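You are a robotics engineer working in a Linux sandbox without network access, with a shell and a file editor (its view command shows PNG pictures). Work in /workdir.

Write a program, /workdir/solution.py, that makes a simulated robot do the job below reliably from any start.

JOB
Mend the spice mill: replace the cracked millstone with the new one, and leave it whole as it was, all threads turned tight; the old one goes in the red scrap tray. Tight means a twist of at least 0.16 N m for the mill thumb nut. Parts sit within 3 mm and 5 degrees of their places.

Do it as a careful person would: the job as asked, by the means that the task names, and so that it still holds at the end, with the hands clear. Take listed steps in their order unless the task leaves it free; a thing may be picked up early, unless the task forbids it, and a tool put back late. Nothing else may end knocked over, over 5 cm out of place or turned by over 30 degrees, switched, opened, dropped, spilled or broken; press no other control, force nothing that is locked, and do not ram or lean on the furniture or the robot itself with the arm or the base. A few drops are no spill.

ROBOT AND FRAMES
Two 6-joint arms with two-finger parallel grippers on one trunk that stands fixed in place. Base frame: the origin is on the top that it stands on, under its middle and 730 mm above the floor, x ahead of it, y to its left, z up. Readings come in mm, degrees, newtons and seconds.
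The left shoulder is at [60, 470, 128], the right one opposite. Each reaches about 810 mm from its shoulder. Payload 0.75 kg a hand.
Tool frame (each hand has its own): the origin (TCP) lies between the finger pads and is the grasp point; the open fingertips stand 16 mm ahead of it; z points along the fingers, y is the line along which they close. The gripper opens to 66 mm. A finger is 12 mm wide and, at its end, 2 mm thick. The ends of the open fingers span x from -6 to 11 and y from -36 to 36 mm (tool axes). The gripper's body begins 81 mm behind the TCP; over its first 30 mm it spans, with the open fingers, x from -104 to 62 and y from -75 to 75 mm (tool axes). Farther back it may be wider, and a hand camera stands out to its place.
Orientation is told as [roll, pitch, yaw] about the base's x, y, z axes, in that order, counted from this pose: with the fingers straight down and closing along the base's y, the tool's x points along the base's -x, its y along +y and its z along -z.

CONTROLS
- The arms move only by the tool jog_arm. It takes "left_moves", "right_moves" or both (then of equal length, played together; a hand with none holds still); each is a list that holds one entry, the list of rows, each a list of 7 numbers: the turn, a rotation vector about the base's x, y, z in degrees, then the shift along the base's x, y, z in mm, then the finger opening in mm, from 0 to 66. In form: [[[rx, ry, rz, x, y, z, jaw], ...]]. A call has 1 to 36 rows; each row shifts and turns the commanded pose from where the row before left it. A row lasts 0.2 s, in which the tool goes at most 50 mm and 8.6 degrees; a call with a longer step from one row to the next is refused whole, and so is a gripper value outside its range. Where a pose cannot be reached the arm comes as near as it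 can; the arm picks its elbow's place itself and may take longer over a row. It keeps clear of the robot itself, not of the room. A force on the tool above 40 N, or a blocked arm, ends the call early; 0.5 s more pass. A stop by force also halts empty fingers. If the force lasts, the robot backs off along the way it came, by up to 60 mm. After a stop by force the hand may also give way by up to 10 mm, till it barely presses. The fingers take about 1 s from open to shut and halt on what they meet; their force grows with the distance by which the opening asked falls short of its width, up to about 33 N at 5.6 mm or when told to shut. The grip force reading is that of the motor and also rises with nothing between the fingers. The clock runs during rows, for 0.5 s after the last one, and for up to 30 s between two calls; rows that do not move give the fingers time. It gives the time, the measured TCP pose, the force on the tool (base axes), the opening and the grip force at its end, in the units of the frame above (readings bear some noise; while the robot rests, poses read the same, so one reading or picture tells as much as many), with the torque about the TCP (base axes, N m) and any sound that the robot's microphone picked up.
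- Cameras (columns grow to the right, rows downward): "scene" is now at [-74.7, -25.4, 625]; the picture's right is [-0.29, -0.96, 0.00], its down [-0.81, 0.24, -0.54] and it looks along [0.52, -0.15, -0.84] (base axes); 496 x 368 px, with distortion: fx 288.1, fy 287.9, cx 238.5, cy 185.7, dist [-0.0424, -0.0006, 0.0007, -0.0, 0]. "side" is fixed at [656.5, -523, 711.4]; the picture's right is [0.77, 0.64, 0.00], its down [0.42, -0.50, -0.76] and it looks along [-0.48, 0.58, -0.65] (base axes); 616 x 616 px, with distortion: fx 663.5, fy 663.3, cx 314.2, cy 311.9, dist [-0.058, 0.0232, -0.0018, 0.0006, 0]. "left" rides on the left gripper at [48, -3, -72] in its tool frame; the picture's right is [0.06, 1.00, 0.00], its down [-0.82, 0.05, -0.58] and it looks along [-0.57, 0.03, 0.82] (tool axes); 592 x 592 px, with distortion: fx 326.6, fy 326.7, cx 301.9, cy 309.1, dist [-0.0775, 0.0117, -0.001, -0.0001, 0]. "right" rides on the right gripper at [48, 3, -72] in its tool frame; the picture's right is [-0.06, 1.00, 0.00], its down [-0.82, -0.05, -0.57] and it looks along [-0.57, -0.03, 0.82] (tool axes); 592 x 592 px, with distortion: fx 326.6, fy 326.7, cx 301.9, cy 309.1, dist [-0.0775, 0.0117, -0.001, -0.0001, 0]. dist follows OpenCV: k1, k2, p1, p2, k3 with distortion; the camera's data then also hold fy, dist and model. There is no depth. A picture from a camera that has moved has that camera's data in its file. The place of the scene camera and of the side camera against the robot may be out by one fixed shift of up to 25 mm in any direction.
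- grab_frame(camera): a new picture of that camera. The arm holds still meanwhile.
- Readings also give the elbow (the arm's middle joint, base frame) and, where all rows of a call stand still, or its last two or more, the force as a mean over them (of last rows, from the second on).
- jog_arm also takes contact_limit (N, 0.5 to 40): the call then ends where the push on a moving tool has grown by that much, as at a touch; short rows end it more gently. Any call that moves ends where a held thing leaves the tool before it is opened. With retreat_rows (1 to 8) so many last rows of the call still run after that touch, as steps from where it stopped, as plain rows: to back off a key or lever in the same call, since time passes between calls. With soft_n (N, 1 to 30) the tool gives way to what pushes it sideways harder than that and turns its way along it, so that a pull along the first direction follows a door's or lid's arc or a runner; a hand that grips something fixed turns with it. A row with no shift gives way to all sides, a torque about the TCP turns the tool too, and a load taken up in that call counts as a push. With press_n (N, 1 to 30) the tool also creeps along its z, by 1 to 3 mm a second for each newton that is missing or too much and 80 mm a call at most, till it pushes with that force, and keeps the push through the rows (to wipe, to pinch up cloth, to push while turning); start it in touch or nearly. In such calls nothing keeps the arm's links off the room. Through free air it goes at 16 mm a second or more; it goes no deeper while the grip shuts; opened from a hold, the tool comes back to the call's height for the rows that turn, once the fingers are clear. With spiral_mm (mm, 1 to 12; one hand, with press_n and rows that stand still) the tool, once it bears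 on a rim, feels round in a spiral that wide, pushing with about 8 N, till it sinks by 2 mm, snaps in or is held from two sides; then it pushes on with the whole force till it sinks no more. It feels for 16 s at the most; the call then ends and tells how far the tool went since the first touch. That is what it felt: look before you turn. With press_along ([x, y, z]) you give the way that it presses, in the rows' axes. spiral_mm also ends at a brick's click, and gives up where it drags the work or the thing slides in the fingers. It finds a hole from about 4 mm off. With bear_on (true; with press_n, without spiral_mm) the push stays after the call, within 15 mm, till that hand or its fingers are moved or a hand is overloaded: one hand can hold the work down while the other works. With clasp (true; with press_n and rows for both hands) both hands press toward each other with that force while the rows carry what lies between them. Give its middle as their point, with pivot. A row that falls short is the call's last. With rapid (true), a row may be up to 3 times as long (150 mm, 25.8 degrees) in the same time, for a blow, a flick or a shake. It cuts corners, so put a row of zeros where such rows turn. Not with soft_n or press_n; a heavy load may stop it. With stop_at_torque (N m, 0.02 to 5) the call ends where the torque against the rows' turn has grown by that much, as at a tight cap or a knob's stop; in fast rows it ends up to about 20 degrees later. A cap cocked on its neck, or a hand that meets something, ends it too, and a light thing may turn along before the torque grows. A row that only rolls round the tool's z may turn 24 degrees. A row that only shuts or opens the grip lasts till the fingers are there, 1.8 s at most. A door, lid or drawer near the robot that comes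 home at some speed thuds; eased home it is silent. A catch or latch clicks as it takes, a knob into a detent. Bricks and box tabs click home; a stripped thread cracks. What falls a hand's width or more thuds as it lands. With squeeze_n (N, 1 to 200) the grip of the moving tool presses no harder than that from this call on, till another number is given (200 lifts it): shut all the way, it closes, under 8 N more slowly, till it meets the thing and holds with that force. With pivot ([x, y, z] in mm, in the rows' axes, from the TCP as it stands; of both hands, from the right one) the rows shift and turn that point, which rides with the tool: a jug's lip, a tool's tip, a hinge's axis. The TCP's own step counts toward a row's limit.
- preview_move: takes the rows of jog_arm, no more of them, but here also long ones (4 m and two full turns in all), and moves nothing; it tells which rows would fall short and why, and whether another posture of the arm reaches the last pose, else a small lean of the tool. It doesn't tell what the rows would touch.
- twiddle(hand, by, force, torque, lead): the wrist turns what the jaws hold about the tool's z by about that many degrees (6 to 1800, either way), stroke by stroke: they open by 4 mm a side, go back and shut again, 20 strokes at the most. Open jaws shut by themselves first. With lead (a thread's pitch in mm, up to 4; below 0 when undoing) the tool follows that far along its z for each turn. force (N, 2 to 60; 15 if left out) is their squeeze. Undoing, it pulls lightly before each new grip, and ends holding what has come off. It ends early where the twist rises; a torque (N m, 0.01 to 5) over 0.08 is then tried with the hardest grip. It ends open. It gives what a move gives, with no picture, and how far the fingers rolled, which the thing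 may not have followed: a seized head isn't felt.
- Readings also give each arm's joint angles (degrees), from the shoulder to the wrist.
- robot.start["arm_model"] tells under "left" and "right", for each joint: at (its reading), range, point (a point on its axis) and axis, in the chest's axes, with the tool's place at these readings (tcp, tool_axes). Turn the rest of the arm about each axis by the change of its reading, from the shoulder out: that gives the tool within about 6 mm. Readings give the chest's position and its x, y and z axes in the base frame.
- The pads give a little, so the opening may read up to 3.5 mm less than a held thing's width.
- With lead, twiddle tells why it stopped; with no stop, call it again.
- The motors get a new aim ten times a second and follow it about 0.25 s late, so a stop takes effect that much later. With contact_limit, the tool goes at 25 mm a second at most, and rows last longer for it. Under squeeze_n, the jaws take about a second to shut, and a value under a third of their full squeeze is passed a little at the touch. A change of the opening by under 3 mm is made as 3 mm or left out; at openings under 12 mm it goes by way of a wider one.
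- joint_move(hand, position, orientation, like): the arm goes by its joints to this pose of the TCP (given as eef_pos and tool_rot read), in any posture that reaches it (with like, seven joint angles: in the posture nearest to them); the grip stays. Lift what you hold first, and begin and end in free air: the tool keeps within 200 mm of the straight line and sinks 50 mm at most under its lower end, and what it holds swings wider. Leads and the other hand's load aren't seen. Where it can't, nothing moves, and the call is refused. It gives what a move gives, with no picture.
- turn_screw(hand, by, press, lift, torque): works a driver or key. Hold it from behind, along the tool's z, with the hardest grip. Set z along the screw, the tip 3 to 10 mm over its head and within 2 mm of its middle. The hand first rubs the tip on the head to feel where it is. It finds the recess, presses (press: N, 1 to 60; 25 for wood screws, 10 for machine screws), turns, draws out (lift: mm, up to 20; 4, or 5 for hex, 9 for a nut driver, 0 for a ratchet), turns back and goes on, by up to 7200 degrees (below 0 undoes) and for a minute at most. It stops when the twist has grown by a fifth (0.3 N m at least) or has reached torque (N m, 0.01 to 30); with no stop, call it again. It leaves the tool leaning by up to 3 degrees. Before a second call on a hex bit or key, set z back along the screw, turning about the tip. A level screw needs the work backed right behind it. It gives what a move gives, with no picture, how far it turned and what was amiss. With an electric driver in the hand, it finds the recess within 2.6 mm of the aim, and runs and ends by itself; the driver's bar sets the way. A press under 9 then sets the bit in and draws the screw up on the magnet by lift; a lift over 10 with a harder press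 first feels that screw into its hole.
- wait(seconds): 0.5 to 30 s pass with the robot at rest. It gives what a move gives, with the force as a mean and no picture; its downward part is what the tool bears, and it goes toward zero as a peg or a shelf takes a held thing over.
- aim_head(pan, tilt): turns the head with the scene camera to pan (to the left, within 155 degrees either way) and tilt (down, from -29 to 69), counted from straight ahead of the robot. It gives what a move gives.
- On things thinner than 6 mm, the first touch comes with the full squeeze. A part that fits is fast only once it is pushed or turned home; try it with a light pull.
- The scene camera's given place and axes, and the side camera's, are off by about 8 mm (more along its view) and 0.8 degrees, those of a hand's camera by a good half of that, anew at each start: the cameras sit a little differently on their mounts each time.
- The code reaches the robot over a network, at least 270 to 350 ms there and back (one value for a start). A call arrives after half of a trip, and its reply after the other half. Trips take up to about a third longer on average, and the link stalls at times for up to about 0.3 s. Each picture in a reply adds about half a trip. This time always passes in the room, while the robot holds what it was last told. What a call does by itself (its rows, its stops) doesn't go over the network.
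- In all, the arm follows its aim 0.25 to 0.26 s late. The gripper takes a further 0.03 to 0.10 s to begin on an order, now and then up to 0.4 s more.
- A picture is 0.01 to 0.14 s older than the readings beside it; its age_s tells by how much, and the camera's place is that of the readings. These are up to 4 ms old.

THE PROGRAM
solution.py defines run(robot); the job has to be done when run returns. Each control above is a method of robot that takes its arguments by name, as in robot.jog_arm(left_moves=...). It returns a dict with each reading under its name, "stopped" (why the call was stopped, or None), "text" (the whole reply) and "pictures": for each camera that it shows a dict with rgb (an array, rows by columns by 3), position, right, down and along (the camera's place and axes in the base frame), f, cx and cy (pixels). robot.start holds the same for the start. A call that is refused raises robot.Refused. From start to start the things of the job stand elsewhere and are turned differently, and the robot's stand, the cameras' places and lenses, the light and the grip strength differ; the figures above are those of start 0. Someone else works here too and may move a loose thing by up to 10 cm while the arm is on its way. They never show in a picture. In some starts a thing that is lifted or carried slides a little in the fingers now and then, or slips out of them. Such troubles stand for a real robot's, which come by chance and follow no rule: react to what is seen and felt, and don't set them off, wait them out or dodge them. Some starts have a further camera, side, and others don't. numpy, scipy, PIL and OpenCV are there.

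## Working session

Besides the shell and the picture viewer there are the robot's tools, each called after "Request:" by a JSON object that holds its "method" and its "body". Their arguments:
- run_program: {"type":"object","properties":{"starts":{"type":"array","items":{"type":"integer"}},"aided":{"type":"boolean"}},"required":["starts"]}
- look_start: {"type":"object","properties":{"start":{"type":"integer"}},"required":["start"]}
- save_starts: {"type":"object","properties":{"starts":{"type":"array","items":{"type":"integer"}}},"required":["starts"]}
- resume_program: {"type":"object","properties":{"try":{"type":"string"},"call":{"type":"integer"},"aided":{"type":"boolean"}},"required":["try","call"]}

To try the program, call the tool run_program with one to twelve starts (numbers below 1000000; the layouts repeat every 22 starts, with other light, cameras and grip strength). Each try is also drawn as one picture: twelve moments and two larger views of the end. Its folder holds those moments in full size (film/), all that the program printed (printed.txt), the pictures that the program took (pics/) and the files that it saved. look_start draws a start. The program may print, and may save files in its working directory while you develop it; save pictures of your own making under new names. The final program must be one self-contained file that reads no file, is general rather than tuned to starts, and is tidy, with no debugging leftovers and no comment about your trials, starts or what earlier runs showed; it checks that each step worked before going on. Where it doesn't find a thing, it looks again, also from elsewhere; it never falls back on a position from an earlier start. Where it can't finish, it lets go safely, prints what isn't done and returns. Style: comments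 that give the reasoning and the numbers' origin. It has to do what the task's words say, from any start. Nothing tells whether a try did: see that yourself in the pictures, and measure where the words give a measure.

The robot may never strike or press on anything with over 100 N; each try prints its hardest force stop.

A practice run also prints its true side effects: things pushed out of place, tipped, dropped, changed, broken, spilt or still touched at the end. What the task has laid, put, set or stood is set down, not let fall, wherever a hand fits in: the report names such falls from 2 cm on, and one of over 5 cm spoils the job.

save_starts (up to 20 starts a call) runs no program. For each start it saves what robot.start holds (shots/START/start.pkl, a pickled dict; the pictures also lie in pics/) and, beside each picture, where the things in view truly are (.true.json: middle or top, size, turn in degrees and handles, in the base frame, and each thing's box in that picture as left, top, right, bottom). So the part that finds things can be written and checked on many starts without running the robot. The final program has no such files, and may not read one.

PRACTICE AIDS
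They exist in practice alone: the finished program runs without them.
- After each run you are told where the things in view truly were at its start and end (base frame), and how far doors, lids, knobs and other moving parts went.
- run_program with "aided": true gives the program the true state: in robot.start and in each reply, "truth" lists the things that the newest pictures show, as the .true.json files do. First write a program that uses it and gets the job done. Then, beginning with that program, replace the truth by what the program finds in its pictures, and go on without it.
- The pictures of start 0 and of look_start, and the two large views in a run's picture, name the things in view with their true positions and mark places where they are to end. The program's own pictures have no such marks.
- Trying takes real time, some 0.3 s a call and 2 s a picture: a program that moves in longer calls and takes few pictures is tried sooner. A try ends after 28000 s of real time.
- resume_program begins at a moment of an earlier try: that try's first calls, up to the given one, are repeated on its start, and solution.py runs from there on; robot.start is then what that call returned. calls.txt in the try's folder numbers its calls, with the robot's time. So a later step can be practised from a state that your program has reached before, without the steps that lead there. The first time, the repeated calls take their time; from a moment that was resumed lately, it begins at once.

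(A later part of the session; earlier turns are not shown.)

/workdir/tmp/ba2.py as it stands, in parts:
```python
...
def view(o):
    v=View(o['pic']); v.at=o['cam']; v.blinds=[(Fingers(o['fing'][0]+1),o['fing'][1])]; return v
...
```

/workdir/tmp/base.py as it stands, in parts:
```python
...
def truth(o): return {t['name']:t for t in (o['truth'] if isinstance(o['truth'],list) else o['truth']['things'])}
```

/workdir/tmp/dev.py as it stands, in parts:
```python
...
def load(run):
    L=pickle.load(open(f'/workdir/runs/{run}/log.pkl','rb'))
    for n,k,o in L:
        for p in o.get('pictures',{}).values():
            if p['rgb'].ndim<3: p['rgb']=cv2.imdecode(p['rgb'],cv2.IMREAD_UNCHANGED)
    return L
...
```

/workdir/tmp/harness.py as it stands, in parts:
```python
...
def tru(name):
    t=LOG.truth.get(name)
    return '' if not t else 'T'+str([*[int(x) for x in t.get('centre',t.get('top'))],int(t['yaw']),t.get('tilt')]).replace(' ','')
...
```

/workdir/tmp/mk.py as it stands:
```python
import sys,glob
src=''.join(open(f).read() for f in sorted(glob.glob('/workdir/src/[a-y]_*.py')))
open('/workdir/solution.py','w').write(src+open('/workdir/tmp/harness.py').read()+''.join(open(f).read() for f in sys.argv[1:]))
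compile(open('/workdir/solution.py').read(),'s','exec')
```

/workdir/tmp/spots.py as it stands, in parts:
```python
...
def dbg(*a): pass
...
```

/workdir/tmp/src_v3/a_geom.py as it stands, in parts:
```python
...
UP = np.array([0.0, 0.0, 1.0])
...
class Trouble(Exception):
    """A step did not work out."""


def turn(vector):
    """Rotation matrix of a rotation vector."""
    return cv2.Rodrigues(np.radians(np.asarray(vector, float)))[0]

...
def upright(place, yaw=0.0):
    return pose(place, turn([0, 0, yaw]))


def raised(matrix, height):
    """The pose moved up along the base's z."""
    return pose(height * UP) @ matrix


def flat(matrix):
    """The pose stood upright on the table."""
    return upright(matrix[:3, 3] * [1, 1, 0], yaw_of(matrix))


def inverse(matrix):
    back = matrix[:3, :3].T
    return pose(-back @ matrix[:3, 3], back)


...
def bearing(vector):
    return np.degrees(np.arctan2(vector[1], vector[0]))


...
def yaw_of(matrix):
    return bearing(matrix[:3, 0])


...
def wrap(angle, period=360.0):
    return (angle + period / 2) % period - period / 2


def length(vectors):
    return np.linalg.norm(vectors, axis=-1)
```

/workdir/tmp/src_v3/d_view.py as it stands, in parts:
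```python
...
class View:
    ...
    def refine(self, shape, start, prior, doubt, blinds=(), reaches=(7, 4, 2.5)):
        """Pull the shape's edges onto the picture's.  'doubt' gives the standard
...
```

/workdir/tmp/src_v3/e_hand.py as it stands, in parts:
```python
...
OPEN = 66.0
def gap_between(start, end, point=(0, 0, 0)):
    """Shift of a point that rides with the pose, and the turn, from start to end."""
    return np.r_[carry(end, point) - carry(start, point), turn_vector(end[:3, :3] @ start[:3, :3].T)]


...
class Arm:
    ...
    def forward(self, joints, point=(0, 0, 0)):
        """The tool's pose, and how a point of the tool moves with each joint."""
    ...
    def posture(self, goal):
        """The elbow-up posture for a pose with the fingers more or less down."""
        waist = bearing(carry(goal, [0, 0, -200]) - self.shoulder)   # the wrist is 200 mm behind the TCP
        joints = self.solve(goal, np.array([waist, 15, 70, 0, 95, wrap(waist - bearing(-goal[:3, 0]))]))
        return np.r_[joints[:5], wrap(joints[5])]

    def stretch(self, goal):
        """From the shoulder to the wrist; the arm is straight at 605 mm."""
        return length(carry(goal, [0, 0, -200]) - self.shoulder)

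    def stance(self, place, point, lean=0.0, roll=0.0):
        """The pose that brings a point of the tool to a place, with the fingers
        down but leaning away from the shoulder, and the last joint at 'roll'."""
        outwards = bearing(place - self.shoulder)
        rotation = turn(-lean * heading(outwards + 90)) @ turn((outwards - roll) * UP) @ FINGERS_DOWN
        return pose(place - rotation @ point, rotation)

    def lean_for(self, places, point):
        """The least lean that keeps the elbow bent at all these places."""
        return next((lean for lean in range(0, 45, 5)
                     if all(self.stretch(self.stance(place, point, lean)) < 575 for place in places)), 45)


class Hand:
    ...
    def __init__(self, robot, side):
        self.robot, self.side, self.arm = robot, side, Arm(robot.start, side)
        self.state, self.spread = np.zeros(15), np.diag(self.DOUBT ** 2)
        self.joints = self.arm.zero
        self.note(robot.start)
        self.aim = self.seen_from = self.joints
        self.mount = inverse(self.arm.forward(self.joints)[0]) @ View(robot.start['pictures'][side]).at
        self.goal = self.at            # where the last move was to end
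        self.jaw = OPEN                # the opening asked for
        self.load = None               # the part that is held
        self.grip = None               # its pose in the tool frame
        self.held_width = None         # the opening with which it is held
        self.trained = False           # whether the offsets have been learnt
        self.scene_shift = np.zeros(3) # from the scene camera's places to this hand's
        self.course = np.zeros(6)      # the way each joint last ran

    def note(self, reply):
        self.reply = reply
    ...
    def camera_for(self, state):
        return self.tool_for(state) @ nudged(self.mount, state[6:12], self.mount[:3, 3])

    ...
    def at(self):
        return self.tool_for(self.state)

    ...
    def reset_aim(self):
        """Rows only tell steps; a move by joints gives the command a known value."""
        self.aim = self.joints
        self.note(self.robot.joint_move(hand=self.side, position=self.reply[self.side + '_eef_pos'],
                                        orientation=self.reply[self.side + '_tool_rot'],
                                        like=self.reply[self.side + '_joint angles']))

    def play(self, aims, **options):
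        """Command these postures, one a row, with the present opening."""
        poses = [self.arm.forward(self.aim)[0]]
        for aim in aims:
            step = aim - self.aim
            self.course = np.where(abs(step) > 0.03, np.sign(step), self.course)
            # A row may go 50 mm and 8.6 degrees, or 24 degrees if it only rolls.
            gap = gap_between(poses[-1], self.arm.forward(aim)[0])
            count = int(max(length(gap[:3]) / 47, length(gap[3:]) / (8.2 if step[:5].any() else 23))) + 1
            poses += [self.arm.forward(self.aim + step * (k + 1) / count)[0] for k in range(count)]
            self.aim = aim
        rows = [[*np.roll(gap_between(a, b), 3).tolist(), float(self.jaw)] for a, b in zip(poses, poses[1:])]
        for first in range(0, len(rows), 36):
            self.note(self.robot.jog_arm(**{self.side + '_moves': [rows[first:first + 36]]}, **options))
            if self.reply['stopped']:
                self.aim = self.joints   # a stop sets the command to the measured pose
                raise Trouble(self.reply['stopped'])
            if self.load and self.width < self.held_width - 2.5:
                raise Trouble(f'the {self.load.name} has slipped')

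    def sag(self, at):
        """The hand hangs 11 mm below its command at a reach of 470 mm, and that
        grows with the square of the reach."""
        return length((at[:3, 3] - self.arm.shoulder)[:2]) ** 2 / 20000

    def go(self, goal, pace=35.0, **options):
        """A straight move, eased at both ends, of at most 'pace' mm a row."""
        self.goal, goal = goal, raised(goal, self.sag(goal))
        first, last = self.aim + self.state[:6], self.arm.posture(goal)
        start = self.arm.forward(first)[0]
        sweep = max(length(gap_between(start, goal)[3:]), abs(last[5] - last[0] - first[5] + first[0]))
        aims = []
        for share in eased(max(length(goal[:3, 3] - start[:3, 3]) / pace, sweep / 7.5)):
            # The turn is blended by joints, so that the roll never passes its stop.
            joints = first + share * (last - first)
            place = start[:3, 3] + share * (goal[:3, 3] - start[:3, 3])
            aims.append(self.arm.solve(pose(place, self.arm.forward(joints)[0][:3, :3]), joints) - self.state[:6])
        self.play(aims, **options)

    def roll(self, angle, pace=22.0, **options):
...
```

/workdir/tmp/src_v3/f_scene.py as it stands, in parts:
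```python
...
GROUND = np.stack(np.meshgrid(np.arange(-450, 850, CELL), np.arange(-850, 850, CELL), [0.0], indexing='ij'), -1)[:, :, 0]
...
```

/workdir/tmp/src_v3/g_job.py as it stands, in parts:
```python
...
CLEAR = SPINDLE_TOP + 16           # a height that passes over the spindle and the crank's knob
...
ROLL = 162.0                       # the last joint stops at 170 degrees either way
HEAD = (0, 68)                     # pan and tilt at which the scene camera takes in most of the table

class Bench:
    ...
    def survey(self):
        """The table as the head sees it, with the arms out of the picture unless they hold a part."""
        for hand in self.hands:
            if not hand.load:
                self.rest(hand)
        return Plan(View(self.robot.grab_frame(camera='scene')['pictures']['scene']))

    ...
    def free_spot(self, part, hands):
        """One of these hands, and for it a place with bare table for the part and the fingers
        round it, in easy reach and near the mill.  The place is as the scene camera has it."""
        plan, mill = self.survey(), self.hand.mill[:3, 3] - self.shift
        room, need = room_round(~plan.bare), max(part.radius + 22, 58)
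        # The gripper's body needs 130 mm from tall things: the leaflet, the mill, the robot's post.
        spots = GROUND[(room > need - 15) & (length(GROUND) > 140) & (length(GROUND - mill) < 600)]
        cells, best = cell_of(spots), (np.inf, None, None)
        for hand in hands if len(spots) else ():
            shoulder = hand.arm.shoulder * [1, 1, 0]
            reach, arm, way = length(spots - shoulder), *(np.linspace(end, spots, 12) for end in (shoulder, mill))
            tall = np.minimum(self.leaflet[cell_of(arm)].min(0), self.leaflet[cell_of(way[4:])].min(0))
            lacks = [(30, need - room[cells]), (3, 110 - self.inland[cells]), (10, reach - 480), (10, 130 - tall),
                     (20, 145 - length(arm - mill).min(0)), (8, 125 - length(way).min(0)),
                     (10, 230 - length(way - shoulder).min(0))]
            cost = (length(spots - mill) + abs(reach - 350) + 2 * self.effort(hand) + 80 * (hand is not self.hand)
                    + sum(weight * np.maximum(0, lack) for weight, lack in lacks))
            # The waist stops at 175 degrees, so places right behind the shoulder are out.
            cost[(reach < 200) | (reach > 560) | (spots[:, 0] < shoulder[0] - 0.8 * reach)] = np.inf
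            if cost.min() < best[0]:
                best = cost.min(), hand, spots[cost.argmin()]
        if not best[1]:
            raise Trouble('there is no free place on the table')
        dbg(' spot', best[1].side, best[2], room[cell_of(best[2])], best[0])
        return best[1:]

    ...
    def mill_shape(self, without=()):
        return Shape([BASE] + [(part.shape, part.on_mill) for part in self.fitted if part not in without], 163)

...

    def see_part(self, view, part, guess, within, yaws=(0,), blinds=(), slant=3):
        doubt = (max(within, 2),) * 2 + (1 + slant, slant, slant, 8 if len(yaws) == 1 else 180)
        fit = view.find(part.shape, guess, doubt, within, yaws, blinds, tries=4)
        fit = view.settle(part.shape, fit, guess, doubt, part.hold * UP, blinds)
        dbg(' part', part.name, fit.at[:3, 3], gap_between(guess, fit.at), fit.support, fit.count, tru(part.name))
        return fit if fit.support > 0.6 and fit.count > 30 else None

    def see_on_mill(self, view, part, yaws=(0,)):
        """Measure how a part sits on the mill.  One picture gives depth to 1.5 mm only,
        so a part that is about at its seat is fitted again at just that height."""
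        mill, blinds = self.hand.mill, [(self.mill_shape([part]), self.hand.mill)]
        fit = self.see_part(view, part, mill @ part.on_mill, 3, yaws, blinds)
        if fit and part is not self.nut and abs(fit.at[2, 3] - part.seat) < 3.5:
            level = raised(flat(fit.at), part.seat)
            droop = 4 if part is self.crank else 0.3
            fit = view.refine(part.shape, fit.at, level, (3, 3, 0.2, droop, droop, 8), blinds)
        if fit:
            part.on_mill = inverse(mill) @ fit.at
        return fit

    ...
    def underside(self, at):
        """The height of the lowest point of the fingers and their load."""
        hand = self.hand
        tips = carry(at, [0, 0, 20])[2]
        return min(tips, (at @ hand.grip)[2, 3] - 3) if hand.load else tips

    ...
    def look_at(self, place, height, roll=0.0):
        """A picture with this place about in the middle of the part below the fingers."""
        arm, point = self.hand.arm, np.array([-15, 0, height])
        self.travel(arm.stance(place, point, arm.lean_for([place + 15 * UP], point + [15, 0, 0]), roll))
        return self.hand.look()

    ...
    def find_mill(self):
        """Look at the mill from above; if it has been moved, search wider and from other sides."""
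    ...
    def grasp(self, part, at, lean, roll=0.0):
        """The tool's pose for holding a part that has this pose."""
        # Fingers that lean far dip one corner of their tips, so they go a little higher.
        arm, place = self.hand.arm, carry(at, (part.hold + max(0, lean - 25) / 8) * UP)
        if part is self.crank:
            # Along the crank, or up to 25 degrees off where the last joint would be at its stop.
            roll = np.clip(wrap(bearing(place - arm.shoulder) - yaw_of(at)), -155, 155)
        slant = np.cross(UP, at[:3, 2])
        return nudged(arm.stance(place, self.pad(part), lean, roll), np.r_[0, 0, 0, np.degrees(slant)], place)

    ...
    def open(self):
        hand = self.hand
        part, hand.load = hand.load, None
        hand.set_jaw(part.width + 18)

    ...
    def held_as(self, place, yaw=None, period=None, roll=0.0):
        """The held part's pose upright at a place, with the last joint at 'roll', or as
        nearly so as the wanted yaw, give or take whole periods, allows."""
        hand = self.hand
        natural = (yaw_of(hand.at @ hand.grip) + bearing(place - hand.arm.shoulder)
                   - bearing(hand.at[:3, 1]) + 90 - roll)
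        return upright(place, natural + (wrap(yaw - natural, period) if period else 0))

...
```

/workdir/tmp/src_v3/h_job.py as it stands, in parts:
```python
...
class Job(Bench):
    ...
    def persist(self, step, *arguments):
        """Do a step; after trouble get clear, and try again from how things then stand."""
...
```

```bash
cd /workdir && python3 - <<'EOF'
import re
def sub(f,a,b):
    s=open(f).read(); assert s.count(a)==1,(f,a,s.count(a)); open(f,'w').write(s.replace(a,b))
e='src/e_hand.py'; g='src/g_job.py'; h='src/h_job.py'
sub(e,'''        """The least lean that keeps the elbow bent at all these places."""
        return next((lean for lean in range(0, 45, 5)
                     if all(self.stretch(self.stance(place, point, lean)) < 575 for place in places)), 45)
''','''        """The least lean that keeps the elbow bent, and the wrist off its stop at 126 degrees, at all these places."""
        for lean in range(0, 45, 5):
            goals = [self.stance(place, point, lean) for place in places]
            if all(self.stretch(goal) < 575 and self.posture(goal)[4] < 116 for goal in goals):
                return lean
        return 45
''')
sub(e,'''        self.course = np.zeros(6)      # the way each joint last ran
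''','''        self.course = np.zeros(6)      # the way each joint last ran
        self.adrift = True             # whether the command is only roughly known
''')
sub(e,'''        self.aim = self.joints
        self.note(self.robot.joint_move''','''        self.aim, self.adrift = self.joints, False
        self.note(self.robot.joint_move''')
sub(e,'''        poses = [self.arm.forward(self.aim)[0]]
''','''        poses, lag = [self.arm.forward(self.aim)[0]], self.aim - self.joints
''')
sub(e,'''                raise Trouble(f'the {self.load.name} has slipped')
''','''                raise Trouble(f'the {self.load.name} has slipped')
            if 'out of reach' in self.reply['text']:
                # The robot has changed the command to one that it can reach.
                self.aim, self.adrift = self.joints + lag, True
                raise OutOfReach('the arm does not reach there')
''')
sub(e,'''    def go(self, goal, pace=35.0, **options):
        """A straight move, eased at both ends, of at most 'pace' mm a row."""
        self.goal, goal = goal, raised(goal, self.sag(goal))
        first, last''','''    def go(self, goal, pace=35.0):
        """A straight move through free air, eased at both ends, of at most 'pace' mm a row.
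        Where the robot bends the way to keep clear of itself, the move goes on from there."""
        self.goal = goal
        for _ in range(3):
            if self.adrift:
                self.reset_aim()
            try:
                return self.play(self.way_to(raised(goal, self.sag(goal)), pace))
            except OutOfReach:
                dbg(' SHORT', gap_between(self.at, goal))
        if length((self.at - goal)[:3, 3]) > 30:
            raise OutOfReach('the arm does not reach there')
        self.reset_aim()

    def way_to(self, goal, pace):
        first, last''')
sub(e,'''joints) - self.state[:6])
        self.play(aims, **options)
''','''joints) - self.state[:6])
        return aims
''')
sub('src/a_geom.py','''    """A step did not work out."""
''','''    """A step did not work out."""


class OutOfReach(Trouble):
    """The arm would meet a stop or the robot's own body."""
''')
sub(h,'''        for hand in self.hands:
            hand.reset_aim()
''','')
sub(g,'''    def see_part(self, view, part, guess, within, yaws=(0,), blinds=(), slant=3):
''','''    def see_part(self, view, part, guess, within, yaws=(0,), blinds=(), slant=3, least=0.6):
''')
sub(g,"return fit if fit.support > 0.6 and fit.count > 30 else None","return fit if fit.support > least and fit.count > 30 else None")
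sub(g,'''        """Measure how a part sits on the mill.  One picture gives depth to 1.5 mm only,
        so a part that is about at its seat is fitted again at just that height."""
        mill, blinds = self.hand.mill, [(self.mill_shape([part]), self.hand.mill)]
        fit = self.see_part(view, part, mill @ part.on_mill, 3, yaws, blinds)
        if fit and part is not self.nut and abs(fit.at[2, 3] - part.seat) < 3.5:
            level = raised(flat(fit.at), part.seat)
            droop = 4 if part is self.crank else 0.3
            fit = view.refine(part.shape, fit.at, level, (3, 3, 0.2, droop, droop, 8), blinds)
        if fit:
''','''        """Measure how a part sits on the mill.  One picture gives depth to 1.5 mm only, and
        less for the white stone, so the part is fitted again at just the height of its seat.
        That fit counts unless the free one is elsewhere and clearly better."""
        mill, blinds = self.hand.mill, [(self.mill_shape([part]), self.hand.mill)]
        fit = self.see_part(view, part, mill @ part.on_mill, 3, yaws, blinds, least=0.5)
        if fit and part is not self.nut:
            near, droop = abs(fit.at[2, 3] - part.seat) < 3.5, 4 if part is self.crank else 0.3
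            level = raised(flat(fit.at) if near else upright(mill[:3, 3], yaw_of(fit.at)), part.seat)
            pinned = view.refine(part.shape, fit.at if near else level, level, (3, 3, 0.2, droop, droop, 8), blinds)
            fit = pinned if near or pinned.score > fit.score - 0.05 else fit
        if fit:
''')
sub(g,'''            # Along the crank, or up to 25 degrees off where the last joint would be at its stop.
            roll = np.clip(wrap(bearing(place - arm.shoulder) - yaw_of(at)), -155, 155)
''','''            # Along the crank, or up to 30 degrees off if the last joint would be near its stop, here or at the mill.
            rolls = np.array([wrap(bearing(spot[:3, 3] - arm.shoulder) - yaw_of(spot))
                              for spot in (at, self.hand.mill @ upright(UP, self.crank_yaw))])
            roll = rolls[0] + min(range(-30, 31, 5), key=lambda skew: max(150, *abs(rolls + skew)) + 0.1 * abs(skew))
''')
sub(g,"(length(GROUND) > 140)","(length(GROUND + self.shift) > POST)")
sub(g,"(8, 125 - length(way).min(0))","(8, POST - 15 - length(way).min(0))")
sub(g,"        # The gripper's body needs 130 mm from tall things: the leaflet, the mill, the robot's post.","        # The gripper's body needs 130 mm from tall things: the leaflet and the mill.")
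sub(g,"HEAD = (0, 68)  ","POST = 160.0                       # at this distance from the robot's post the gripper's body clears it\nHEAD = (0, 68)  ")
EOF
cat tmp/spots.py; python3 tmp/names.py; OMP_NUM_THREADS=1 python3 tmp/spots.py 2>&1 | tail -42 | cut -c1-200
```

```text
exec(open('tmp/dev.py').read())
def dbg(*a): pass
RUN={s:f'019_start{s}' for s in (0,1,2,9,3,5,6,8)}|{s:f'020_start{s}' for s in (4,7,10,11,12,13,14,15,16,17,18,19)}
ims=[]
for s in sorted(RUN):
    L=pickle.load(open(f'runs/{RUN[s]}/log.pkl','rb'))
    n,k,o=[x for x in L if x[0]=='grab_frame'][0]; p=o['pictures']['scene']; p['rgb']=cv2.imdecode(p['rgb'],-1)
    v=View(p); plan=Plan(v); st,T=shot(s)
    class R: start=st
    j=Job(R); m=plan.find(j.mill_shape([j.crank]),'brass',70,52,range(0,90,15)).at
    j.leaflet=room_round(plan.leaflet()); bare=plan.bare.copy()
    j.mill=m
    hand=min(j.hands,key=lambda h:length((m[:3,3]-h.arm.shoulder)[:2])+1000*(j.leaflet[cell_of(np.linspace(h.arm.shoulder,m[:3,3],30))].min()<30)); j.hand=hand; hand.expect_mill(m); j.inland=room_round(plan.top==0)
    class P: pass
    P.bare=bare; j.survey=lambda *a:P
    im=v.rgb.copy(); out=[]
    for part,r,h in ((j.nut,15,15),(j.crank,44,20),(j.hopper,29,36),(j.hood,50,45),(j.sleeve,12,66)):
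        try: hand,q=j.free_spot(part,[hand] if part in (j.nut,j.crank) else j.hands); j.hand=hand; hand.expect_mill(m)
        except Trouble: out.append('NONE'); continue
        out.append(f'{hand.side[0]}{q[:2].astype(int).tolist()} r{room_round(~bare)[cell_of(q)]:.0f} L{min(999,j.leaflet[cell_of(q)]):.0f} d{length((q-hand.arm.shoulder)[:2]):.0f} b{bearing(q-hand.arm.shoulder):.0f}')
        e=v.at[:3,3]
        for z in np.linspace(0,h,5):
            c=e+(q+z*UP-e)*e[2]/(e[2]-z); bare[length((GROUND-c)[...,:2])<r+4]=False
        cv2.polylines(im,[v.project(q+r*np.array([heading(a) for a in range(0,360,20)])).astype(np.int32)],True,(255,0,255),2)
    print(s,hand.side[0],' | '.join(out)); cv2.putText(im,str(s),(5,30),0,1,(255,255,0),2); ims.append(im)
mont(ims,'tmp/m.png',5,380)
undefined set()
attrs set()
unused {'on_level'}
0 r r[220, -215] r59 L434 d301 b58 | r[-20, -165] r68 L236 d315 b105 | r[-110, -220] r58 L273 d302 b124 | r[245, -305] r72 L508 d248 b42 | r[-125, -325] r61 L375 d235 b142
1 l l[250, 195] r66 L135 d334 b-55 | l[40, 155] r76 L337 d316 b-94 | l[300, 345] r58 L144 d271 b-28 | l[-35, 250] r74 L428 d240 b-113 | l[360, 450] r59 L213 d301 b-4
2 r l[70, 145] r60 L170 d325 b-88 | l[20, 215] r67 L147 d258 b-99 | r[185, -125] r60 L275 d367 b70 | r[255, -325] r72 L356 d243 b37 | r[270, -190] r55 L360 d350 b53
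3 r l[15, 160] r60 L148 d314 b-98 | l[-35, 255] r67 L125 d235 b-114 | r[230, -130] r60 L330 d380 b63 | r[230, -255] r72 L370 d274 b52 | r[-5, -250] r60 L198 d229 b106
4 r l[220, 145] r58 L170 d362 b-64 | l[280, 220] r67 L130 d333 b-49 | l[85, 145] r62 L304 d326 b-86 | l[350, 335] r76 L159 d320 b-25 | r[200, -135] r60 L126 d363 b67
5 r r[25, -170] r58 L300 d302 b97 | r[-35, -230] r67 L346 d258 b112 | r[-120, -300] r60 L400 d248 b137 | r[-100, -130] r72 L233 d376 b115 | r[255, -345] r57 L578 d231 b33
6 l r[255, -325] r59 L159 d243 b37 | r[285, -420] r73 L227 d231 b12 | l[255, 95] r59 L132 d423 b-63 | l[295, 290] r73 L140 d296 b-37 | l[115, 115] r48 L276 d359 b-81
7 l r[240, -205] r58 L313 d320 b56 | r[245, -295] r70 L337 d254 b43 | r[80, -140] r57 L140 d330 b87 | r[-80, -290] r73 L113 d228 b128 | l[210, 295] r60 L274 d231 b-49
8 l r[55, -155] r58 L288 d315 b91 | r[295, -360] r72 L209 d260 b25 | l[185, 125] r62 L224 d367 b-70 | l[285, 200] r74 L153 d351 b-50 | l[270, 70] r58 L126 d452 b-62
9 l r[205, -205] r61 L136 d302 b61 | r[230, -290] r67 L140 d248 b47 | l[130, 105] r81 L286 d372 b-79 | l[240, 155] r72 L197 d363 b-60 | l[275, 50] r58 L132 d472 b-63
10 l r[260, -185] r60 L137 d348 b55 | r[295, -270] r68 L131 d309 b40 | r[335, -385] r63 L140 d288 b17 | l[255, 330] r74 L234 d240 b-36 | l[115, 115] r47 L215 d359 b-81
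11 l l[-25, 245] r60 L314 d241 b-111 | l[-40, 160] r71 L237 d326 b-108 | r[155, -130] r60 L318 d353 b74 | r[185, -240] r72 L328 d262 b62 | l[-90, 295] r61 L336 d231 b-131
12 l r[110, -120] r58 L195 d354 b82 | r[45, -175] r67 L130 d295 b93 | r[300, -180] r60 L386 d376 b50 | r[270, -355] r72 L386 d239 b29 | l[60, 150] r60 L128 d320 b-90
13 r r[255, -200] r60 L335 d333 b54 | r[245, -30] r67 L189 d477 b67 | r[210, -265] r58 L370 d254 b54 | r[-20, -160] r75 L247 d320 b105 | r[-115, -220] r58 L329 d305 b125
14 r l[40, 155] r58 L260 d316 b-94 | l[0, 235] r69 L305 d243 b-104 | r[245, -115] r60 L137 d400 b62 | r[285, -225] r74 L135 d333 b47 | r[355, -345] r58 L154 d320 b23
15 l r[240, -180] r60 L320 d342 b58 | r[255, -270] r70 L321 d280 b46 | l[265, 95] r60 L398 d427 b-61 | l[245, 290] r73 L416 d258 b-44 | l[260, 185] r55 L411 d348 b-55
16 l r[220, -145] r61 L310 d362 b64 | r[250, -230] r68 L357 d306 b52 | r[255, -345] r60 L394 d232 b33 | l[-5, 180] r73 L136 d297 b-103 | l[245, 330] r60 L400 d232 b-37
17 r r[230, -155] r60 L161 d358 b62 | r[280, -235] r69 L131 d322 b47 | l[100, 125] r54 L228 d347 b-83 | r[325, -360] r75 L148 d287 b23 | r[280, -95] r58 L99 d435 b60
18 l r[30, -160] r65 L178 d311 b96 | r[-35, -215] r67 L124 d272 b110 | r[250, -225] r58 L411 d310 b52 | r[250, -340] r70 L433 d230 b34 | l[230, 40] r60 L341 d463 b-68
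19 r l[45, 160] r63 L130 d310 b-93 | l[-5, 230] r67 L131 d249 b-105 | r[145, -90] r66 L279 d389 b77 | r[230, -175] r74 L378 d341 b60 | r[240, -55] r58 L348 d452 b67
```

```bash
cd /workdir && cat > tmp/x_drop.py <<'EOF'

# experiment: let each part go somewhere on its way, and see how it lands
def main(r):
    j=Job(r); j.persist(j.find_things); j.persist(j.note_crank)
    rng=np.random.default_rng(int(abs(r.start['right_eef_pos'][0]*1000+r.start['left_eef_pos'][2]*77)))
    for part in (j.nut,j.crank,j.hopper,j.hood,j.sleeve,j.old_stone):
        hand,place=j.free_spot(part,[j.hand]); place=place+j.shift
        j.persist(j.take,part,place)
        goal=raised(j.held_as(place),CLEAR)@inverse(hand.grip)
        hand.go(raised(hand.at,CLEAR-j.underside(hand.at)),pace=20)
        aims=hand.way_to(raised(goal,hand.sag(goal)),35)
        poses=[hand.arm.forward(a)[0] for a in [hand.aim]+aims]
        k=int(rng.integers(len(aims)//4,len(aims)))
        rows=[[*np.roll(gap_between(a,b),3).tolist(),0.0 if i<k else min(66,hand.width+12)] for i,(a,b) in enumerate(zip(poses,poses[1:]))]
        rows=[[*(np.array(x[:6])/2).tolist(),x[6]] for x in rows for _ in (0,1)] if max(length(np.array(x[:3])) for x in rows)>8.4 or max(length(np.array(x[3:6])) for x in rows)>49 else rows
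        hand.note(r.jog_arm(**{hand.side+'_moves':[rows[:36]]})); hand.load=None; hand.jaw=OPEN; hand.reset_aim()
        r.wait(seconds=3)
        j.survey()
        t=r.truth.get(part.name)
        dbg('DROP',part.name,k,len(aims),'at',length((poses[k]-poses[0])[:2,3]),'of',length((poses[-1]-poses[0])[:2,3]),tru(part.name),'mill',tru('spice mill base'))
        c=np.array(t['centre'],float)
        if c[2]>0 and 170<length((c-hand.arm.shoulder)[:2])<600 and length(c[:2])>110:
            for roll in (0,70):
                try: j.look_at(c*[1,1,0]+30*UP,190 if length((c-hand.mill[:3,3])[:2])<170 else 135,roll)
                except Trouble as e: dbg('TROUBLE',e)
                dbg('LOOK',part.name,tru(part.name),'CAM',hand.camera_for(hand.state)[:3].round(5).tolist(),hand.at[:3].round(5).tolist(),hand.mill[:3].round(5).tolist())
        part.at=upright(c*[1,1,0])
        j.find_mill()
EOF
python3 tmp/mk.py tmp/x_drop.py
```

```text
(no output)
```

Request:
{"method": "run_program", "body": {"starts": [22,23,24,25,26,27,28,29,30,31,32,33], "aided": true}}

```text
start 22: the program ran to its end; ended at 485 s after 231 calls; force stops 0; side effects: none; picture: runs/022_start22/film.png
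truly, at the start (base frame, mm): spice mill base middle [176.0, -84.0, 82.0], turned 109.0 degrees; new millstone middle [124.0, -318.0, 31.0], turned -166.0 degrees; drive sleeve middle [176.0, -83.0, 118.0], turned 109.0 degrees; mill hood middle [176.0, -84.0, 68.0], turned 109.0 degrees; mill hopper middle [176.0, -84.0, 110.0], turned 109.0 degrees; mill crank middle [165.0, -52.0, 157.0], turned 109.0 degrees; mill thumb nut middle [176.0, -84.0, 161.0], turned 109.0 degrees; cracked millstone middle [176.0, -84.0, 73.0], turned 109.0 degrees; scrap top [186.0, 186.0, 4.0], turned 89.0 degrees; red scrap tray middle [186.0, 186.0, 15.0], turned 89.0 degrees; millstone board middle [90.0, -279.0, 5.0], turned 76.0 degrees
truly, at the end (base frame, mm): spice mill base middle [176.0, -84.0, 82.0], turned 109.0 degrees; new millstone middle [124.0, -318.0, 31.0], turned -166.0 degrees; drive sleeve middle [177.0, -84.0, 118.0], turned 109.0 degrees; mill hood middle [165.0, -89.0, 131.0], turned 117.0 degrees; mill hopper middle [131.0, -246.0, 28.0], turned 140.0 degrees; mill crank middle [97.0, 60.0, 12.0], turned -29.0 degrees; mill thumb nut middle [230.0, -193.0, 8.0], turned -174.0 degrees; cracked millstone middle [177.0, -84.0, 73.0], turned 109.0 degrees; scrap top [185.0, 197.0, 4.0], turned 84.0 degrees; millstone board middle [90.0, -279.0, 5.0], turned 76.0 degrees; red scrap tray middle [185.0, 197.0, 15.0], turned 84.0 degrees
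Traceback (most recent call last):
  File "solution.py", line 1777, in run
    try: main(LOG)
         ~~~~^^^^^
  File "solution.py", line 1808, in main
    j.find_mill()
    ~~~~~~~~~~~^^
  File "solution.py", line 1133, in find_mill
    raise Trouble('the mill is not in view')
<run_path>.Trouble: the mill is not in view

start 23: the program ran to its end; ended at 668 s after 340 calls; force stops 0; side effects: ml shaft on the floor; ml worn was dropped, not set down; ml shaft was dropped, not set down; ml nut was dropped, not set down; ml crank was dropped, not set down; ml hood was dropped, not set down; picture: runs/022_start23/film.png
truly, at the start (base frame, mm): spice mill base middle [148.0, 65.0, 82.0], turned -112.0 degrees; new millstone middle [178.0, 303.0, 31.0], turned -110.0 degrees; drive sleeve middle [148.0, 65.0, 118.0], turned -112.0 degrees; mill hood middle [148.0, 65.0, 68.0], turned -112.0 degrees; mill hopper middle [148.0, 65.0, 110.0], turned -112.0 degrees; mill crank middle [135.0, 34.0, 157.0], turned -112.0 degrees; mill thumb nut middle [148.0, 65.0, 161.0], turned -112.0 degrees; cracked millstone middle [148.0, 65.0, 73.0], turned -112.0 degrees; scrap top [40.0, -182.0, 4.0], turned -57.0 degrees; leaflet middle [435.0, 4.0, 133.0], turned -101.0 degrees; millstone board middle [109.0, 279.0, 5.0], turned -114.0 degrees
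truly, at the end (base frame, mm): spice mill base middle [148.0, 66.0, 82.0], turned -111.0 degrees; new millstone middle [177.0, 303.0, 31.0], turned -110.0 degrees; drive sleeve middle [3.0, -203.0, -720.0], turned 136.0 degrees; mill hood middle [182.0, 305.0, 41.0], turned -58.0 degrees; mill hopper middle [-82.0, 190.0, 18.0], turned -116.0 degrees; mill crank middle [41.0, 234.0, 28.0], turned -155.0 degrees; mill thumb nut middle [225.0, 146.0, 8.0], turned -60.0 degrees; cracked millstone middle [50.0, 136.0, 21.0], turned -130.0 degrees; scrap top [40.0, -182.0, 4.0], turned -57.0 degrees; millstone board middle [109.0, 279.0, 5.0], turned -114.0 degrees; leaflet middle [435.0, 4.0, 133.0], turned -101.0 degrees; red scrap tray middle [40.0, -182.0, 15.0], turned -57.0 degrees
Trouble: stopped in row 3 (left hand): the held thing left the tool; the commanded pose is now the measured one

start 24: the program ran to its end; ended at 625 s after 302 calls; force stops 0; side effects: ml worn was dropped, not set down; ml hood was dropped, not set down; ml shaft was dropped, not set down; ml nut was dropped, not set down; ml crank was dropped, not set down; picture: runs/022_start24/film.png
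truly, at the start (base frame, mm): spice mill base middle [151.0, 31.0, 82.0], turned 96.0 degrees; new millstone middle [29.0, -231.0, 27.0], turned 168.0 degrees; drive sleeve middle [151.0, 32.0, 118.0], turned 96.0 degrees; mill hood middle [151.0, 31.0, 68.0], turned 96.0 degrees; mill hopper middle [151.0, 31.0, 110.0], turned 96.0 degrees; mill crank middle [147.0, 65.0, 157.0], turned 97.0 degrees; mill thumb nut middle [151.0, 31.0, 161.0], turned 96.0 degrees; cracked millstone middle [151.0, 31.0, 73.0], turned 96.0 degrees; scrap top [176.0, 236.0, 4.0], turned 121.0 degrees; red scrap tray middle [176.0, 236.0, 15.0], turned 121.0 degrees; millstone board middle [129.0, -238.0, 5.0], turned 57.0 degrees
truly, at the end (base frame, mm):

start 25: the program ran to its end; ended at 642 s after 301 calls; force stops 0; side effects: ml worn was dropped, not set down; ml shaft was dropped, not set down; ml crank was dropped, not set down; ml nut was dropped, not set down; ml hood was dropped, not set down; picture: runs/022_start25/film.png
truly, at the start (base frame, mm): spice mill base middle [170.0, -5.0, 82.0], turned 70.0 degrees; new millstone middle [101.0, -271.0, 26.0], turned 33.0 degrees; drive sleeve middle [170.0, -5.0, 118.0], turned 70.0 degrees; mill hood middle [170.0, -5.0, 68.0], turned 70.0 degrees; mill hopper middle [170.0, -5.0, 110.0], turned 70.0 degrees; mill crank middle [181.0, 26.0, 157.0], turned 70.0 degrees; mill thumb nut middle [170.0, -5.0, 161.0], turned 70.0 degrees; cracked millstone middle [170.0, -5.0, 73.0], turned 70.0 degrees; scrap top [131.0, 218.0, 4.0], turned 119.0 degrees; millstone board middle [105.0, -170.0, 5.0], turned 90.0 degrees; red scrap tray middle [131.0, 218.0, 15.0], turned 119.0 degrees
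truly, at the end (base frame, mm): spice mill base middle [170.0, -5.0, 82.0], turned 70.0 degrees; new millstone middle [101.0, -272.0, 26.0], turned 34.0 degrees; drive sleeve middle [69.0, -67.0, 10.0], turned -53.0 degrees; mill hood middle [59.0, -157.0, 44.0], turned 88.0 degrees; mill hopper middle [72.0, -148.0, 28.0], turned 86.0 degrees; mill crank middle [220.0, -210.0, 12.0], turned 82.0 degrees; mill thumb nut middle [181.0, -96.0, 8.0], turned 22.0 degrees; cracked millstone middle [126.0, -79.0, 44.0], turned 61.0 degrees; scrap top [131.0, 218.0, 4.0], turned 119.0 degrees; millstone board middle [104.0, -172.0, 5.0], turned 90.0 degrees; red scrap tray middle [131.0, 218.0, 15.0], turned 119.0 degrees; leaflet middle [-226.0, 101.0, 133.0], turned 105.0 degrees

start 26: the program ran to its end; ended at 637 s after 300 calls; force stops 0; side effects: ml worn was dropped, not set down; ml shaft was dropped, not set down; ml hood was dropped, not set down; ml crank was dropped, not set down; ml nut was dropped, not set down; picture: runs/022_start26/film.png
truly, at the start (base frame, mm): spice mill base middle [154.0, 3.0, 82.0], turned -116.0 degrees; new millstone middle [195.0, 282.0, 31.0], turned 170.0 degrees; drive sleeve middle [154.0, 3.0, 118.0], turned -116.0 degrees; mill hood middle [154.0, 3.0, 68.0], turned -116.0 degrees; mill hopper middle [154.0, 3.0, 110.0], turned -116.0 degrees; mill crank middle [140.0, -27.0, 157.0], turned -116.0 degrees; mill thumb nut middle [154.0, 3.0, 161.0], turned -116.0 degrees; cracked millstone middle [154.0, 3.0, 73.0], turned -116.0 degrees; scrap top [84.0, -222.0, 4.0], turned -61.0 degrees; leaflet middle [466.0, -46.0, 133.0], turned -103.0 degrees; red scrap tray middle [84.0, -222.0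, 15.0], turned -61.0 degrees; millstone board middle [148.0, 260.0, 5.0], turned -95.0 degrees
truly, at the end (base frame, mm): spice mill base middle [154.0, 4.0, 82.0], turned -116.0 degrees; new millstone middle [195.0, 282.0, 31.0], turned 170.0 degrees; drive sleeve middle [106.0, 96.0, 10.0], turned 159.0 degrees; mill hood middle [288.0, 302.0, 34.0], turned -69.0 degrees; mill hopper middle [255.0, 189.0, 18.0], turned 52.0 degrees; mill crank middle [191.0, -180.0, 12.0], turned 162.0 degrees; mill thumb nut middle [206.0, 102.0, 8.0], turned -45.0 degrees; cracked millstone middle [20.0, 161.0, 21.0], turned -136.0 degrees; scrap top [81.0, -224.0, 4.0], turned -61.0 degrees; millstone board middle [148.0, 260.0, 5.0], turned -95.0 degrees; red scrap tray middle [81.0, -224.0, 15.0], turned -61.0 degrees; leaflet middle [466.0, -46.0, 133.0], turned -103.0 degrees

start 27: the program ran to its end; ended at 641 s after 316 calls; force stops 0; side effects: ml worn was dropped, not set down; ml crank was dropped, not set down; ml shaft was dropped, not set down; ml hood was dropped, not set down; ml nut was dropped, not set down; picture: runs/022_start27/film.png
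truly, at the start (base frame, mm): spice mill base middle [176.0, -47.0, 82.0], turned 97.0 degrees; new millstone middle [197.0, -257.0, 31.0], turned 36.0 degrees; drive sleeve middle [176.0, -47.0, 118.0], turned 97.0 degrees; mill hood middle [176.0, -47.0, 68.0], turned 97.0 degrees; mill hopper middle [176.0, -47.0, 110.0], turned 97.0 degrees; mill crank middle [171.0, -14.0, 157.0], turned 98.0 degrees; mill thumb nut middle [176.0, -47.0, 161.0], turned 97.0 degrees; cracked millstone middle [176.0, -47.0, 73.0], turned 97.0 degrees; scrap top [152.0, 193.0, 4.0], turned 62.0 degrees; red scrap tray middle [152.0, 193.0, 15.0], turned 62.0 degrees; millstone board middle [153.0, -234.0, 5.0], turned 88.0 degrees
truly, at the end (base frame, mm): spice mill base middle [176.0, -48.0, 82.0], turned 97.0 degrees; new millstone middle [197.0, -257.0, 31.0], turned 36.0 degrees; drive sleeve middle [279.0, -210.0, 10.0], turned 18.0 degrees; mill hood middle [-39.0, -228.0, 51.0], turned 150.0 degrees; mill hopper middle [-42.0, -160.0, 18.0], turned 117.0 degrees; mill crank middle [11.0, -261.0, 19.0], turned 132.0 degrees; mill thumb nut middle [41.0, -214.0, 8.0], turned 175.0 degrees; cracked millstone middle [251.0, -336.0, 21.0], turned 61.0 degrees; scrap top [152.0, 193.0, 4.0], turned 62.0 degrees; millstone board middle [153.0, -234.0, 5.0], turned 88.0 degrees; red scrap tray middle [152.0, 193.0, 15.0], turned 62.0 degrees; leaflet middle [-240.0, -20.0, 133.0], turned 74.0 degrees

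start 28: the program ran to its end; ended at 613 s after 292 calls; force stops 0; side effects: ml worn was dropped, not set down; ml hood was dropped, not set down; ml nut was dropped, not set down; ml shaft was dropped, not set down; ml crank was dropped, not set down; picture: runs/022_start28/film.png
truly, at the start (base frame, mm): spice mill base middle [172.0, -20.0, 82.0], turned -121.0 degrees; new millstone middle [229.0, 189.0, 27.0], turned -12.0 degrees; drive sleeve middle [172.0, -21.0, 118.0], turned -121.0 degrees; mill hood middle [172.0, -20.0, 68.0], turned -121.0 degrees; mill hopper middle [172.0, -20.0, 110.0], turned -121.0 degrees; mill crank middle [155.0, -49.0, 157.0], turned -121.0 degrees; mill thumb nut middle [172.0, -20.0, 161.0], turned -121.0 degrees; cracked millstone middle [172.0, -20.0, 73.0], turned -121.0 degrees; scrap top [125.0, -231.0, 4.0], turned -105.0 degrees; red scrap tray middle [125.0, -231.0, 15.0], turned -105.0 degrees; leaflet middle [477.0, -9.0, 133.0], turned -98.0 degrees; millstone board middle [151.0, 228.0, 5.0], turned -105.0 degrees
truly, at the end (base frame, mm): spice mill base middle [172.0, -21.0, 82.0], turned -121.0 degrees; new millstone middle [229.0, 189.0, 27.0], turned -12.0 degrees; drive sleeve middle [7.0, -148.0, 10.0], turned -4.0 degrees; mill hood middle [420.0, -233.0, 41.0], turned -131.0 degrees; mill hopper middle [60.0, -56.0, 18.0], turned -46.0 degrees; mill crank middle [173.0, -117.0, 12.0], turned 155.0 degrees; mill thumb nut middle [246.0, -274.0, 8.0], turned -101.0 degrees; cracked millstone middle [266.0, -340.0, 21.0], turned -166.0 degrees; scrap top [125.0, -232.0, 4.0], turned -105.0 degrees; red scrap tray middle [125.0, -232.0, 15.0], turned -105.0 degrees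; leaflet middle [474.0, -4.0, 133.0], turned -100.0 degrees; millstone board middle [151.0, 228.0, 5.0], turned -105.0 degrees

start 29: the program ran to its end; ended at 643 s after 311 calls; force stops 0; side effects: ml worn was dropped, not set down; ml shaft was dropped, not set down; ml hood was dropped, not set down; ml crank was dropped, not set down; ml nut was dropped, not set down; picture: runs/022_start29/film.png
truly, at the start (base frame, mm): spice mill base middle [190.0, -61.0, 82.0], turned 101.0 degrees; new millstone middle [15.0, -233.0, 26.0], turned -27.0 degrees; drive sleeve middle [190.0, -61.0, 118.0], turned 101.0 degrees; mill hood middle [190.0, -61.0, 68.0], turned 101.0 degrees; mill hopper middle [190.0, -61.0, 110.0], turned 101.0 degrees; mill crank middle [184.0, -28.0, 157.0], turned 101.0 degrees; mill thumb nut middle [190.0, -61.0, 161.0], turned 101.0 degrees; cracked millstone middle [190.0, -61.0, 73.0], turned 101.0 degrees; scrap top [145.0, 159.0, 4.0], turned 76.0 degrees; red scrap tray middle [145.0, 159.0, 15.0], turned 76.0 degrees; millstone board middle [109.0, -268.0, 5.0], turned 85.0 degrees
truly, at the end (base frame, mm):

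start 30: the program ran to its end; ended at 636 s after 312 calls; force stops 0; side effects: ml worn was dropped, not set down; ml shaft was dropped, not set down; ml crank was dropped, not set down; ml hood was dropped, not set down; ml nut was dropped, not set down; picture: runs/022_start30/film.png
truly, at the start (base frame, mm): spice mill base middle [131.0, -19.0, 82.0], turned -92.0 degrees; new millstone middle [111.0, 209.0, 31.0], turned 39.0 degrees; drive sleeve middle [131.0, -20.0, 118.0], turned -92.0 degrees; mill hood middle [131.0, -19.0, 68.0], turned -92.0 degrees; mill hopper middle [131.0, -19.0, 110.0], turned -92.0 degrees; mill crank middle [130.0, -53.0, 157.0], turned -91.0 degrees; mill thumb nut middle [131.0, -19.0, 161.0], turned -92.0 degrees; cracked millstone middle [131.0, -19.0, 73.0], turned -92.0 degrees; scrap top [161.0, -228.0, 4.0], turned -109.0 degrees; red scrap tray middle [161.0, -228.0, 15.0], turned -109.0 degrees; leaflet middle [485.0, 14.0, 133.0], turned -107.0 degrees; millstone board middle [105.0, 262.0, 5.0], turned -112.0 degrees
truly, at the end (base frame, mm): spice mill base middle [131.0, -20.0, 82.0], turned -92.0 degrees; new millstone middle [111.0, 209.0, 31.0], turned 39.0 degrees; drive sleeve middle [208.0, -117.0, 10.0], turned -54.0 degrees; mill hood middle [183.0, -222.0, 45.0], turned -83.0 degrees; mill hopper middle [212.0, -420.0, 18.0], turned -13.0 degrees; mill crank middle [181.0, -369.0, 12.0], turned -160.0 degrees; mill thumb nut middle [41.0, -204.0, 8.0], turned 85.0 degrees; cracked millstone middle [238.0, -342.0, 35.0], turned -137.0 degrees; scrap top [155.0, -233.0, 4.0], turned -112.0 degrees; red scrap tray middle [155.0, -233.0, 15.0], turned -112.0 degrees; millstone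 board middle [105.0, 262.0, 5.0], turned -112.0 degrees; leaflet middle [485.0, 14.0, 133.0], turned -107.0 degrees

start 31: the program ran to its end; ended at 628 s after 307 calls; force stops 0; side effects: ml worn was dropped, not set down; ml shaft was dropped, not set down; ml hood was dropped, not set down; ml crank was dropped, not set down; picture: runs/022_start31/film.png
truly, at the start (base frame, mm): spice mill base middle [153.0, -42.0, 82.0], turned -83.0 degrees; new millstone middle [207.0, 309.0, 29.0], turned 144.0 degrees; drive sleeve middle [153.0, -42.0, 118.0], turned -83.0 degrees; mill hood middle [153.0, -42.0, 68.0], turned -83.0 degrees; mill hopper middle [153.0, -42.0, 110.0], turned -83.0 degrees; mill crank middle [157.0, -75.0, 157.0], turned -83.0 degrees; mill thumb nut middle [153.0, -42.0, 161.0], turned -83.0 degrees; cracked millstone middle [153.0, -42.0, 73.0], turned -83.0 degrees; scrap top [53.0, -223.0, 4.0], turned -93.0 degrees; millstone board middle [127.0, 260.0, 5.0], turned -105.0 degrees
truly, at the end (base frame, mm): spice mill base middle [153.0, -42.0, 82.0], turned -83.0 degrees; new millstone middle [207.0, 309.0, 29.0], turned 144.0 degrees; drive sleeve middle [158.0, -277.0, 10.0], turned -76.0 degrees; mill hood middle [210.0, -359.0, 50.0], turned -134.0 degrees; mill hopper middle [171.0, -343.0, 18.0], turned 73.0 degrees; mill crank middle [214.0, -173.0, 19.0], turned 30.0 degrees; mill thumb nut middle [213.0, -197.0, 9.0], turned 128.0 degrees; cracked millstone middle [183.0, -193.0, 34.0], turned -110.0 degrees; scrap top [53.0, -223.0, 4.0], turned -93.0 degrees; red scrap tray middle [53.0, -223.0, 15.0], turned -93.0 degrees; leaflet middle [490.0, -43.0, 133.0], turned -107.0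 degrees; millstone board middle [127.0, 260.0, 5.0], turned -105.0 degrees
Trouble: the mill crank has slipped

start 32: the program ran to its end; ended at 664 s after 339 calls; force stops 0; side effects: ml hood was dropped, not set down; ml nut was dropped, not set down; ml shaft was dropped, not set down; picture: runs/022_start32/film.png
truly, at the start (base frame, mm): spice mill base middle [171.0, -23.0, 82.0], turned -91.0 degrees; new millstone middle [201.0, 196.0, 28.0], turned -94.0 degrees; drive sleeve middle [171.0, -23.0, 118.0], turned -91.0 degrees; mill hood middle [171.0, -23.0, 68.0], turned -91.0 degrees; mill hopper middle [171.0, -23.0, 110.0], turned -91.0 degrees; mill crank middle [170.0, -56.0, 157.0], turned -91.0 degrees; mill thumb nut middle [171.0, -23.0, 161.0], turned -91.0 degrees; cracked millstone middle [171.0, -23.0, 73.0], turned -91.0 degrees; scrap top [92.0, -226.0, 4.0], turned -106.0 degrees; leaflet middle [472.0, -80.0, 133.0], turned -73.0 degrees; red scrap tray middle [92.0, -226.0, 15.0], turned -106.0 degrees
truly, at the end (base frame, mm): spice mill base middle [171.0, -23.0, 82.0], turned -91.0 degrees; new millstone middle [201.0, 196.0, 28.0], turned -94.0 degrees; drive sleeve middle [234.0, -211.0, 10.0], turned -24.0 degrees; mill hood middle [170.0, -22.0, 68.0], turned -85.0 degrees; mill hopper middle [155.0, -378.0, 18.0], turned 46.0 degrees; mill crank middle [283.0, -110.0, 12.0], turned -103.0 degrees; mill thumb nut middle [278.0, 75.0, 8.0], turned 35.0 degrees; cracked millstone middle [170.0, -23.0, 73.0], turned -93.0 degrees; scrap top [92.0, -226.0, 4.0], turned -105.0 degrees; red scrap tray middle [92.0, -226.0, 15.0], turned -105.0 degrees; leaflet middle [473.0, -80.0, 133.0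], turned -73.0 degrees; millstone board middle [123.0, 220.0, 5.0], turned -100.0 degrees
Trouble: the mill has moved
Trouble: the mill has moved
Trouble: the mill has moved
Trouble: the mill has moved
Trouble: the mill has moved
Trouble: the mill has moved
Traceback (most recent call last):
  File "solution.py", line 1777, in run
    try: main(LOG)
         ~~~~^^^^^
  File "solution.py", line 1788, in main
    j.persist(j.take,part,place)
    ~~~~~~~~~^^^^^^^^^^^^^^^^^^^
  File "solution.py", line 1734, in persist
    raise last
  File "solution.py", line 1729, in persist
    return step(*arguments)
  File "solution.py", line 1423, in take
    self.grasp_on_mill(part, self.lean(part, *places))
    ~~~~~~~~~~~~~~~~~~^^^^^^^^^^^^^^^^^^^^^^^^^^^^^^^^
  File "solution.py", line 1249, in grasp_on_mill
    self.check_on_mill(part)
    ~~~~~~~~~~~~~~~~~~^^^^^^
  File "solution.py", line 1236, in check_on_mill
    raise Trouble('the mill has moved')
<run_path>.Trouble: the mill has moved

start 33: the program ran to its end; ended at 622 s after 308 calls; force stops 0; side effects: ml hopper broken; ml worn was dropped, not set down; ml hood was dropped, not set down; ml crank was dropped, not set down; ml nut was dropped, not set down; ml shaft was dropped, not set down; picture: runs/022_start33/film.png
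truly, at the start (base frame, mm): spice mill base middle [176.0, -13.0, 82.0], turned 102.0 degrees; new millstone middle [27.0, -199.0, 31.0], turned -59.0 degrees; drive sleeve middle [176.0, -13.0, 118.0], turned 102.0 degrees; mill hood middle [176.0, -13.0, 68.0], turned 102.0 degrees; mill hopper middle [176.0, -13.0, 110.0], turned 102.0 degrees; mill crank middle [170.0, 19.0, 157.0], turned 102.0 degrees; mill thumb nut middle [176.0, -13.0, 161.0], turned 102.0 degrees; cracked millstone middle [176.0, -13.0, 73.0], turned 102.0 degrees; scrap top [124.0, 192.0, 4.0], turned 51.0 degrees; red scrap tray middle [124.0, 192.0, 15.0], turned 51.0 degrees; millstone board middle [39.0, -246.0, 5.0], turned 67.0 degrees
truly, at the end (base frame, mm): spice mill base middle [176.0, -14.0, 82.0], turned 102.0 degrees; new millstone middle [27.0, -199.0, 31.0], turned -59.0 degrees; drive sleeve middle [122.0, -177.0, 10.0], turned 49.0 degrees; mill hood middle [79.0, -277.0, 44.0], turned -158.0 degrees; mill hopper middle [-10399.0, 982.0, -60719.0], turned -50.0 degrees; mill crank middle [122.0, -133.0, 12.0], turned -47.0 degrees; mill thumb nut middle [12.0, -133.0, 8.0], turned 32.0 degrees; cracked millstone middle [185.0, -228.0, 21.0], turned 112.0 degrees; scrap top [124.0, 192.0, 4.0], turned 51.0 degrees; red scrap tray middle [124.0, 192.0, 15.0], turned 51.0 degrees; millstone board middle [39.0, -246.0, 5.0], turned 67.0 degrees
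```

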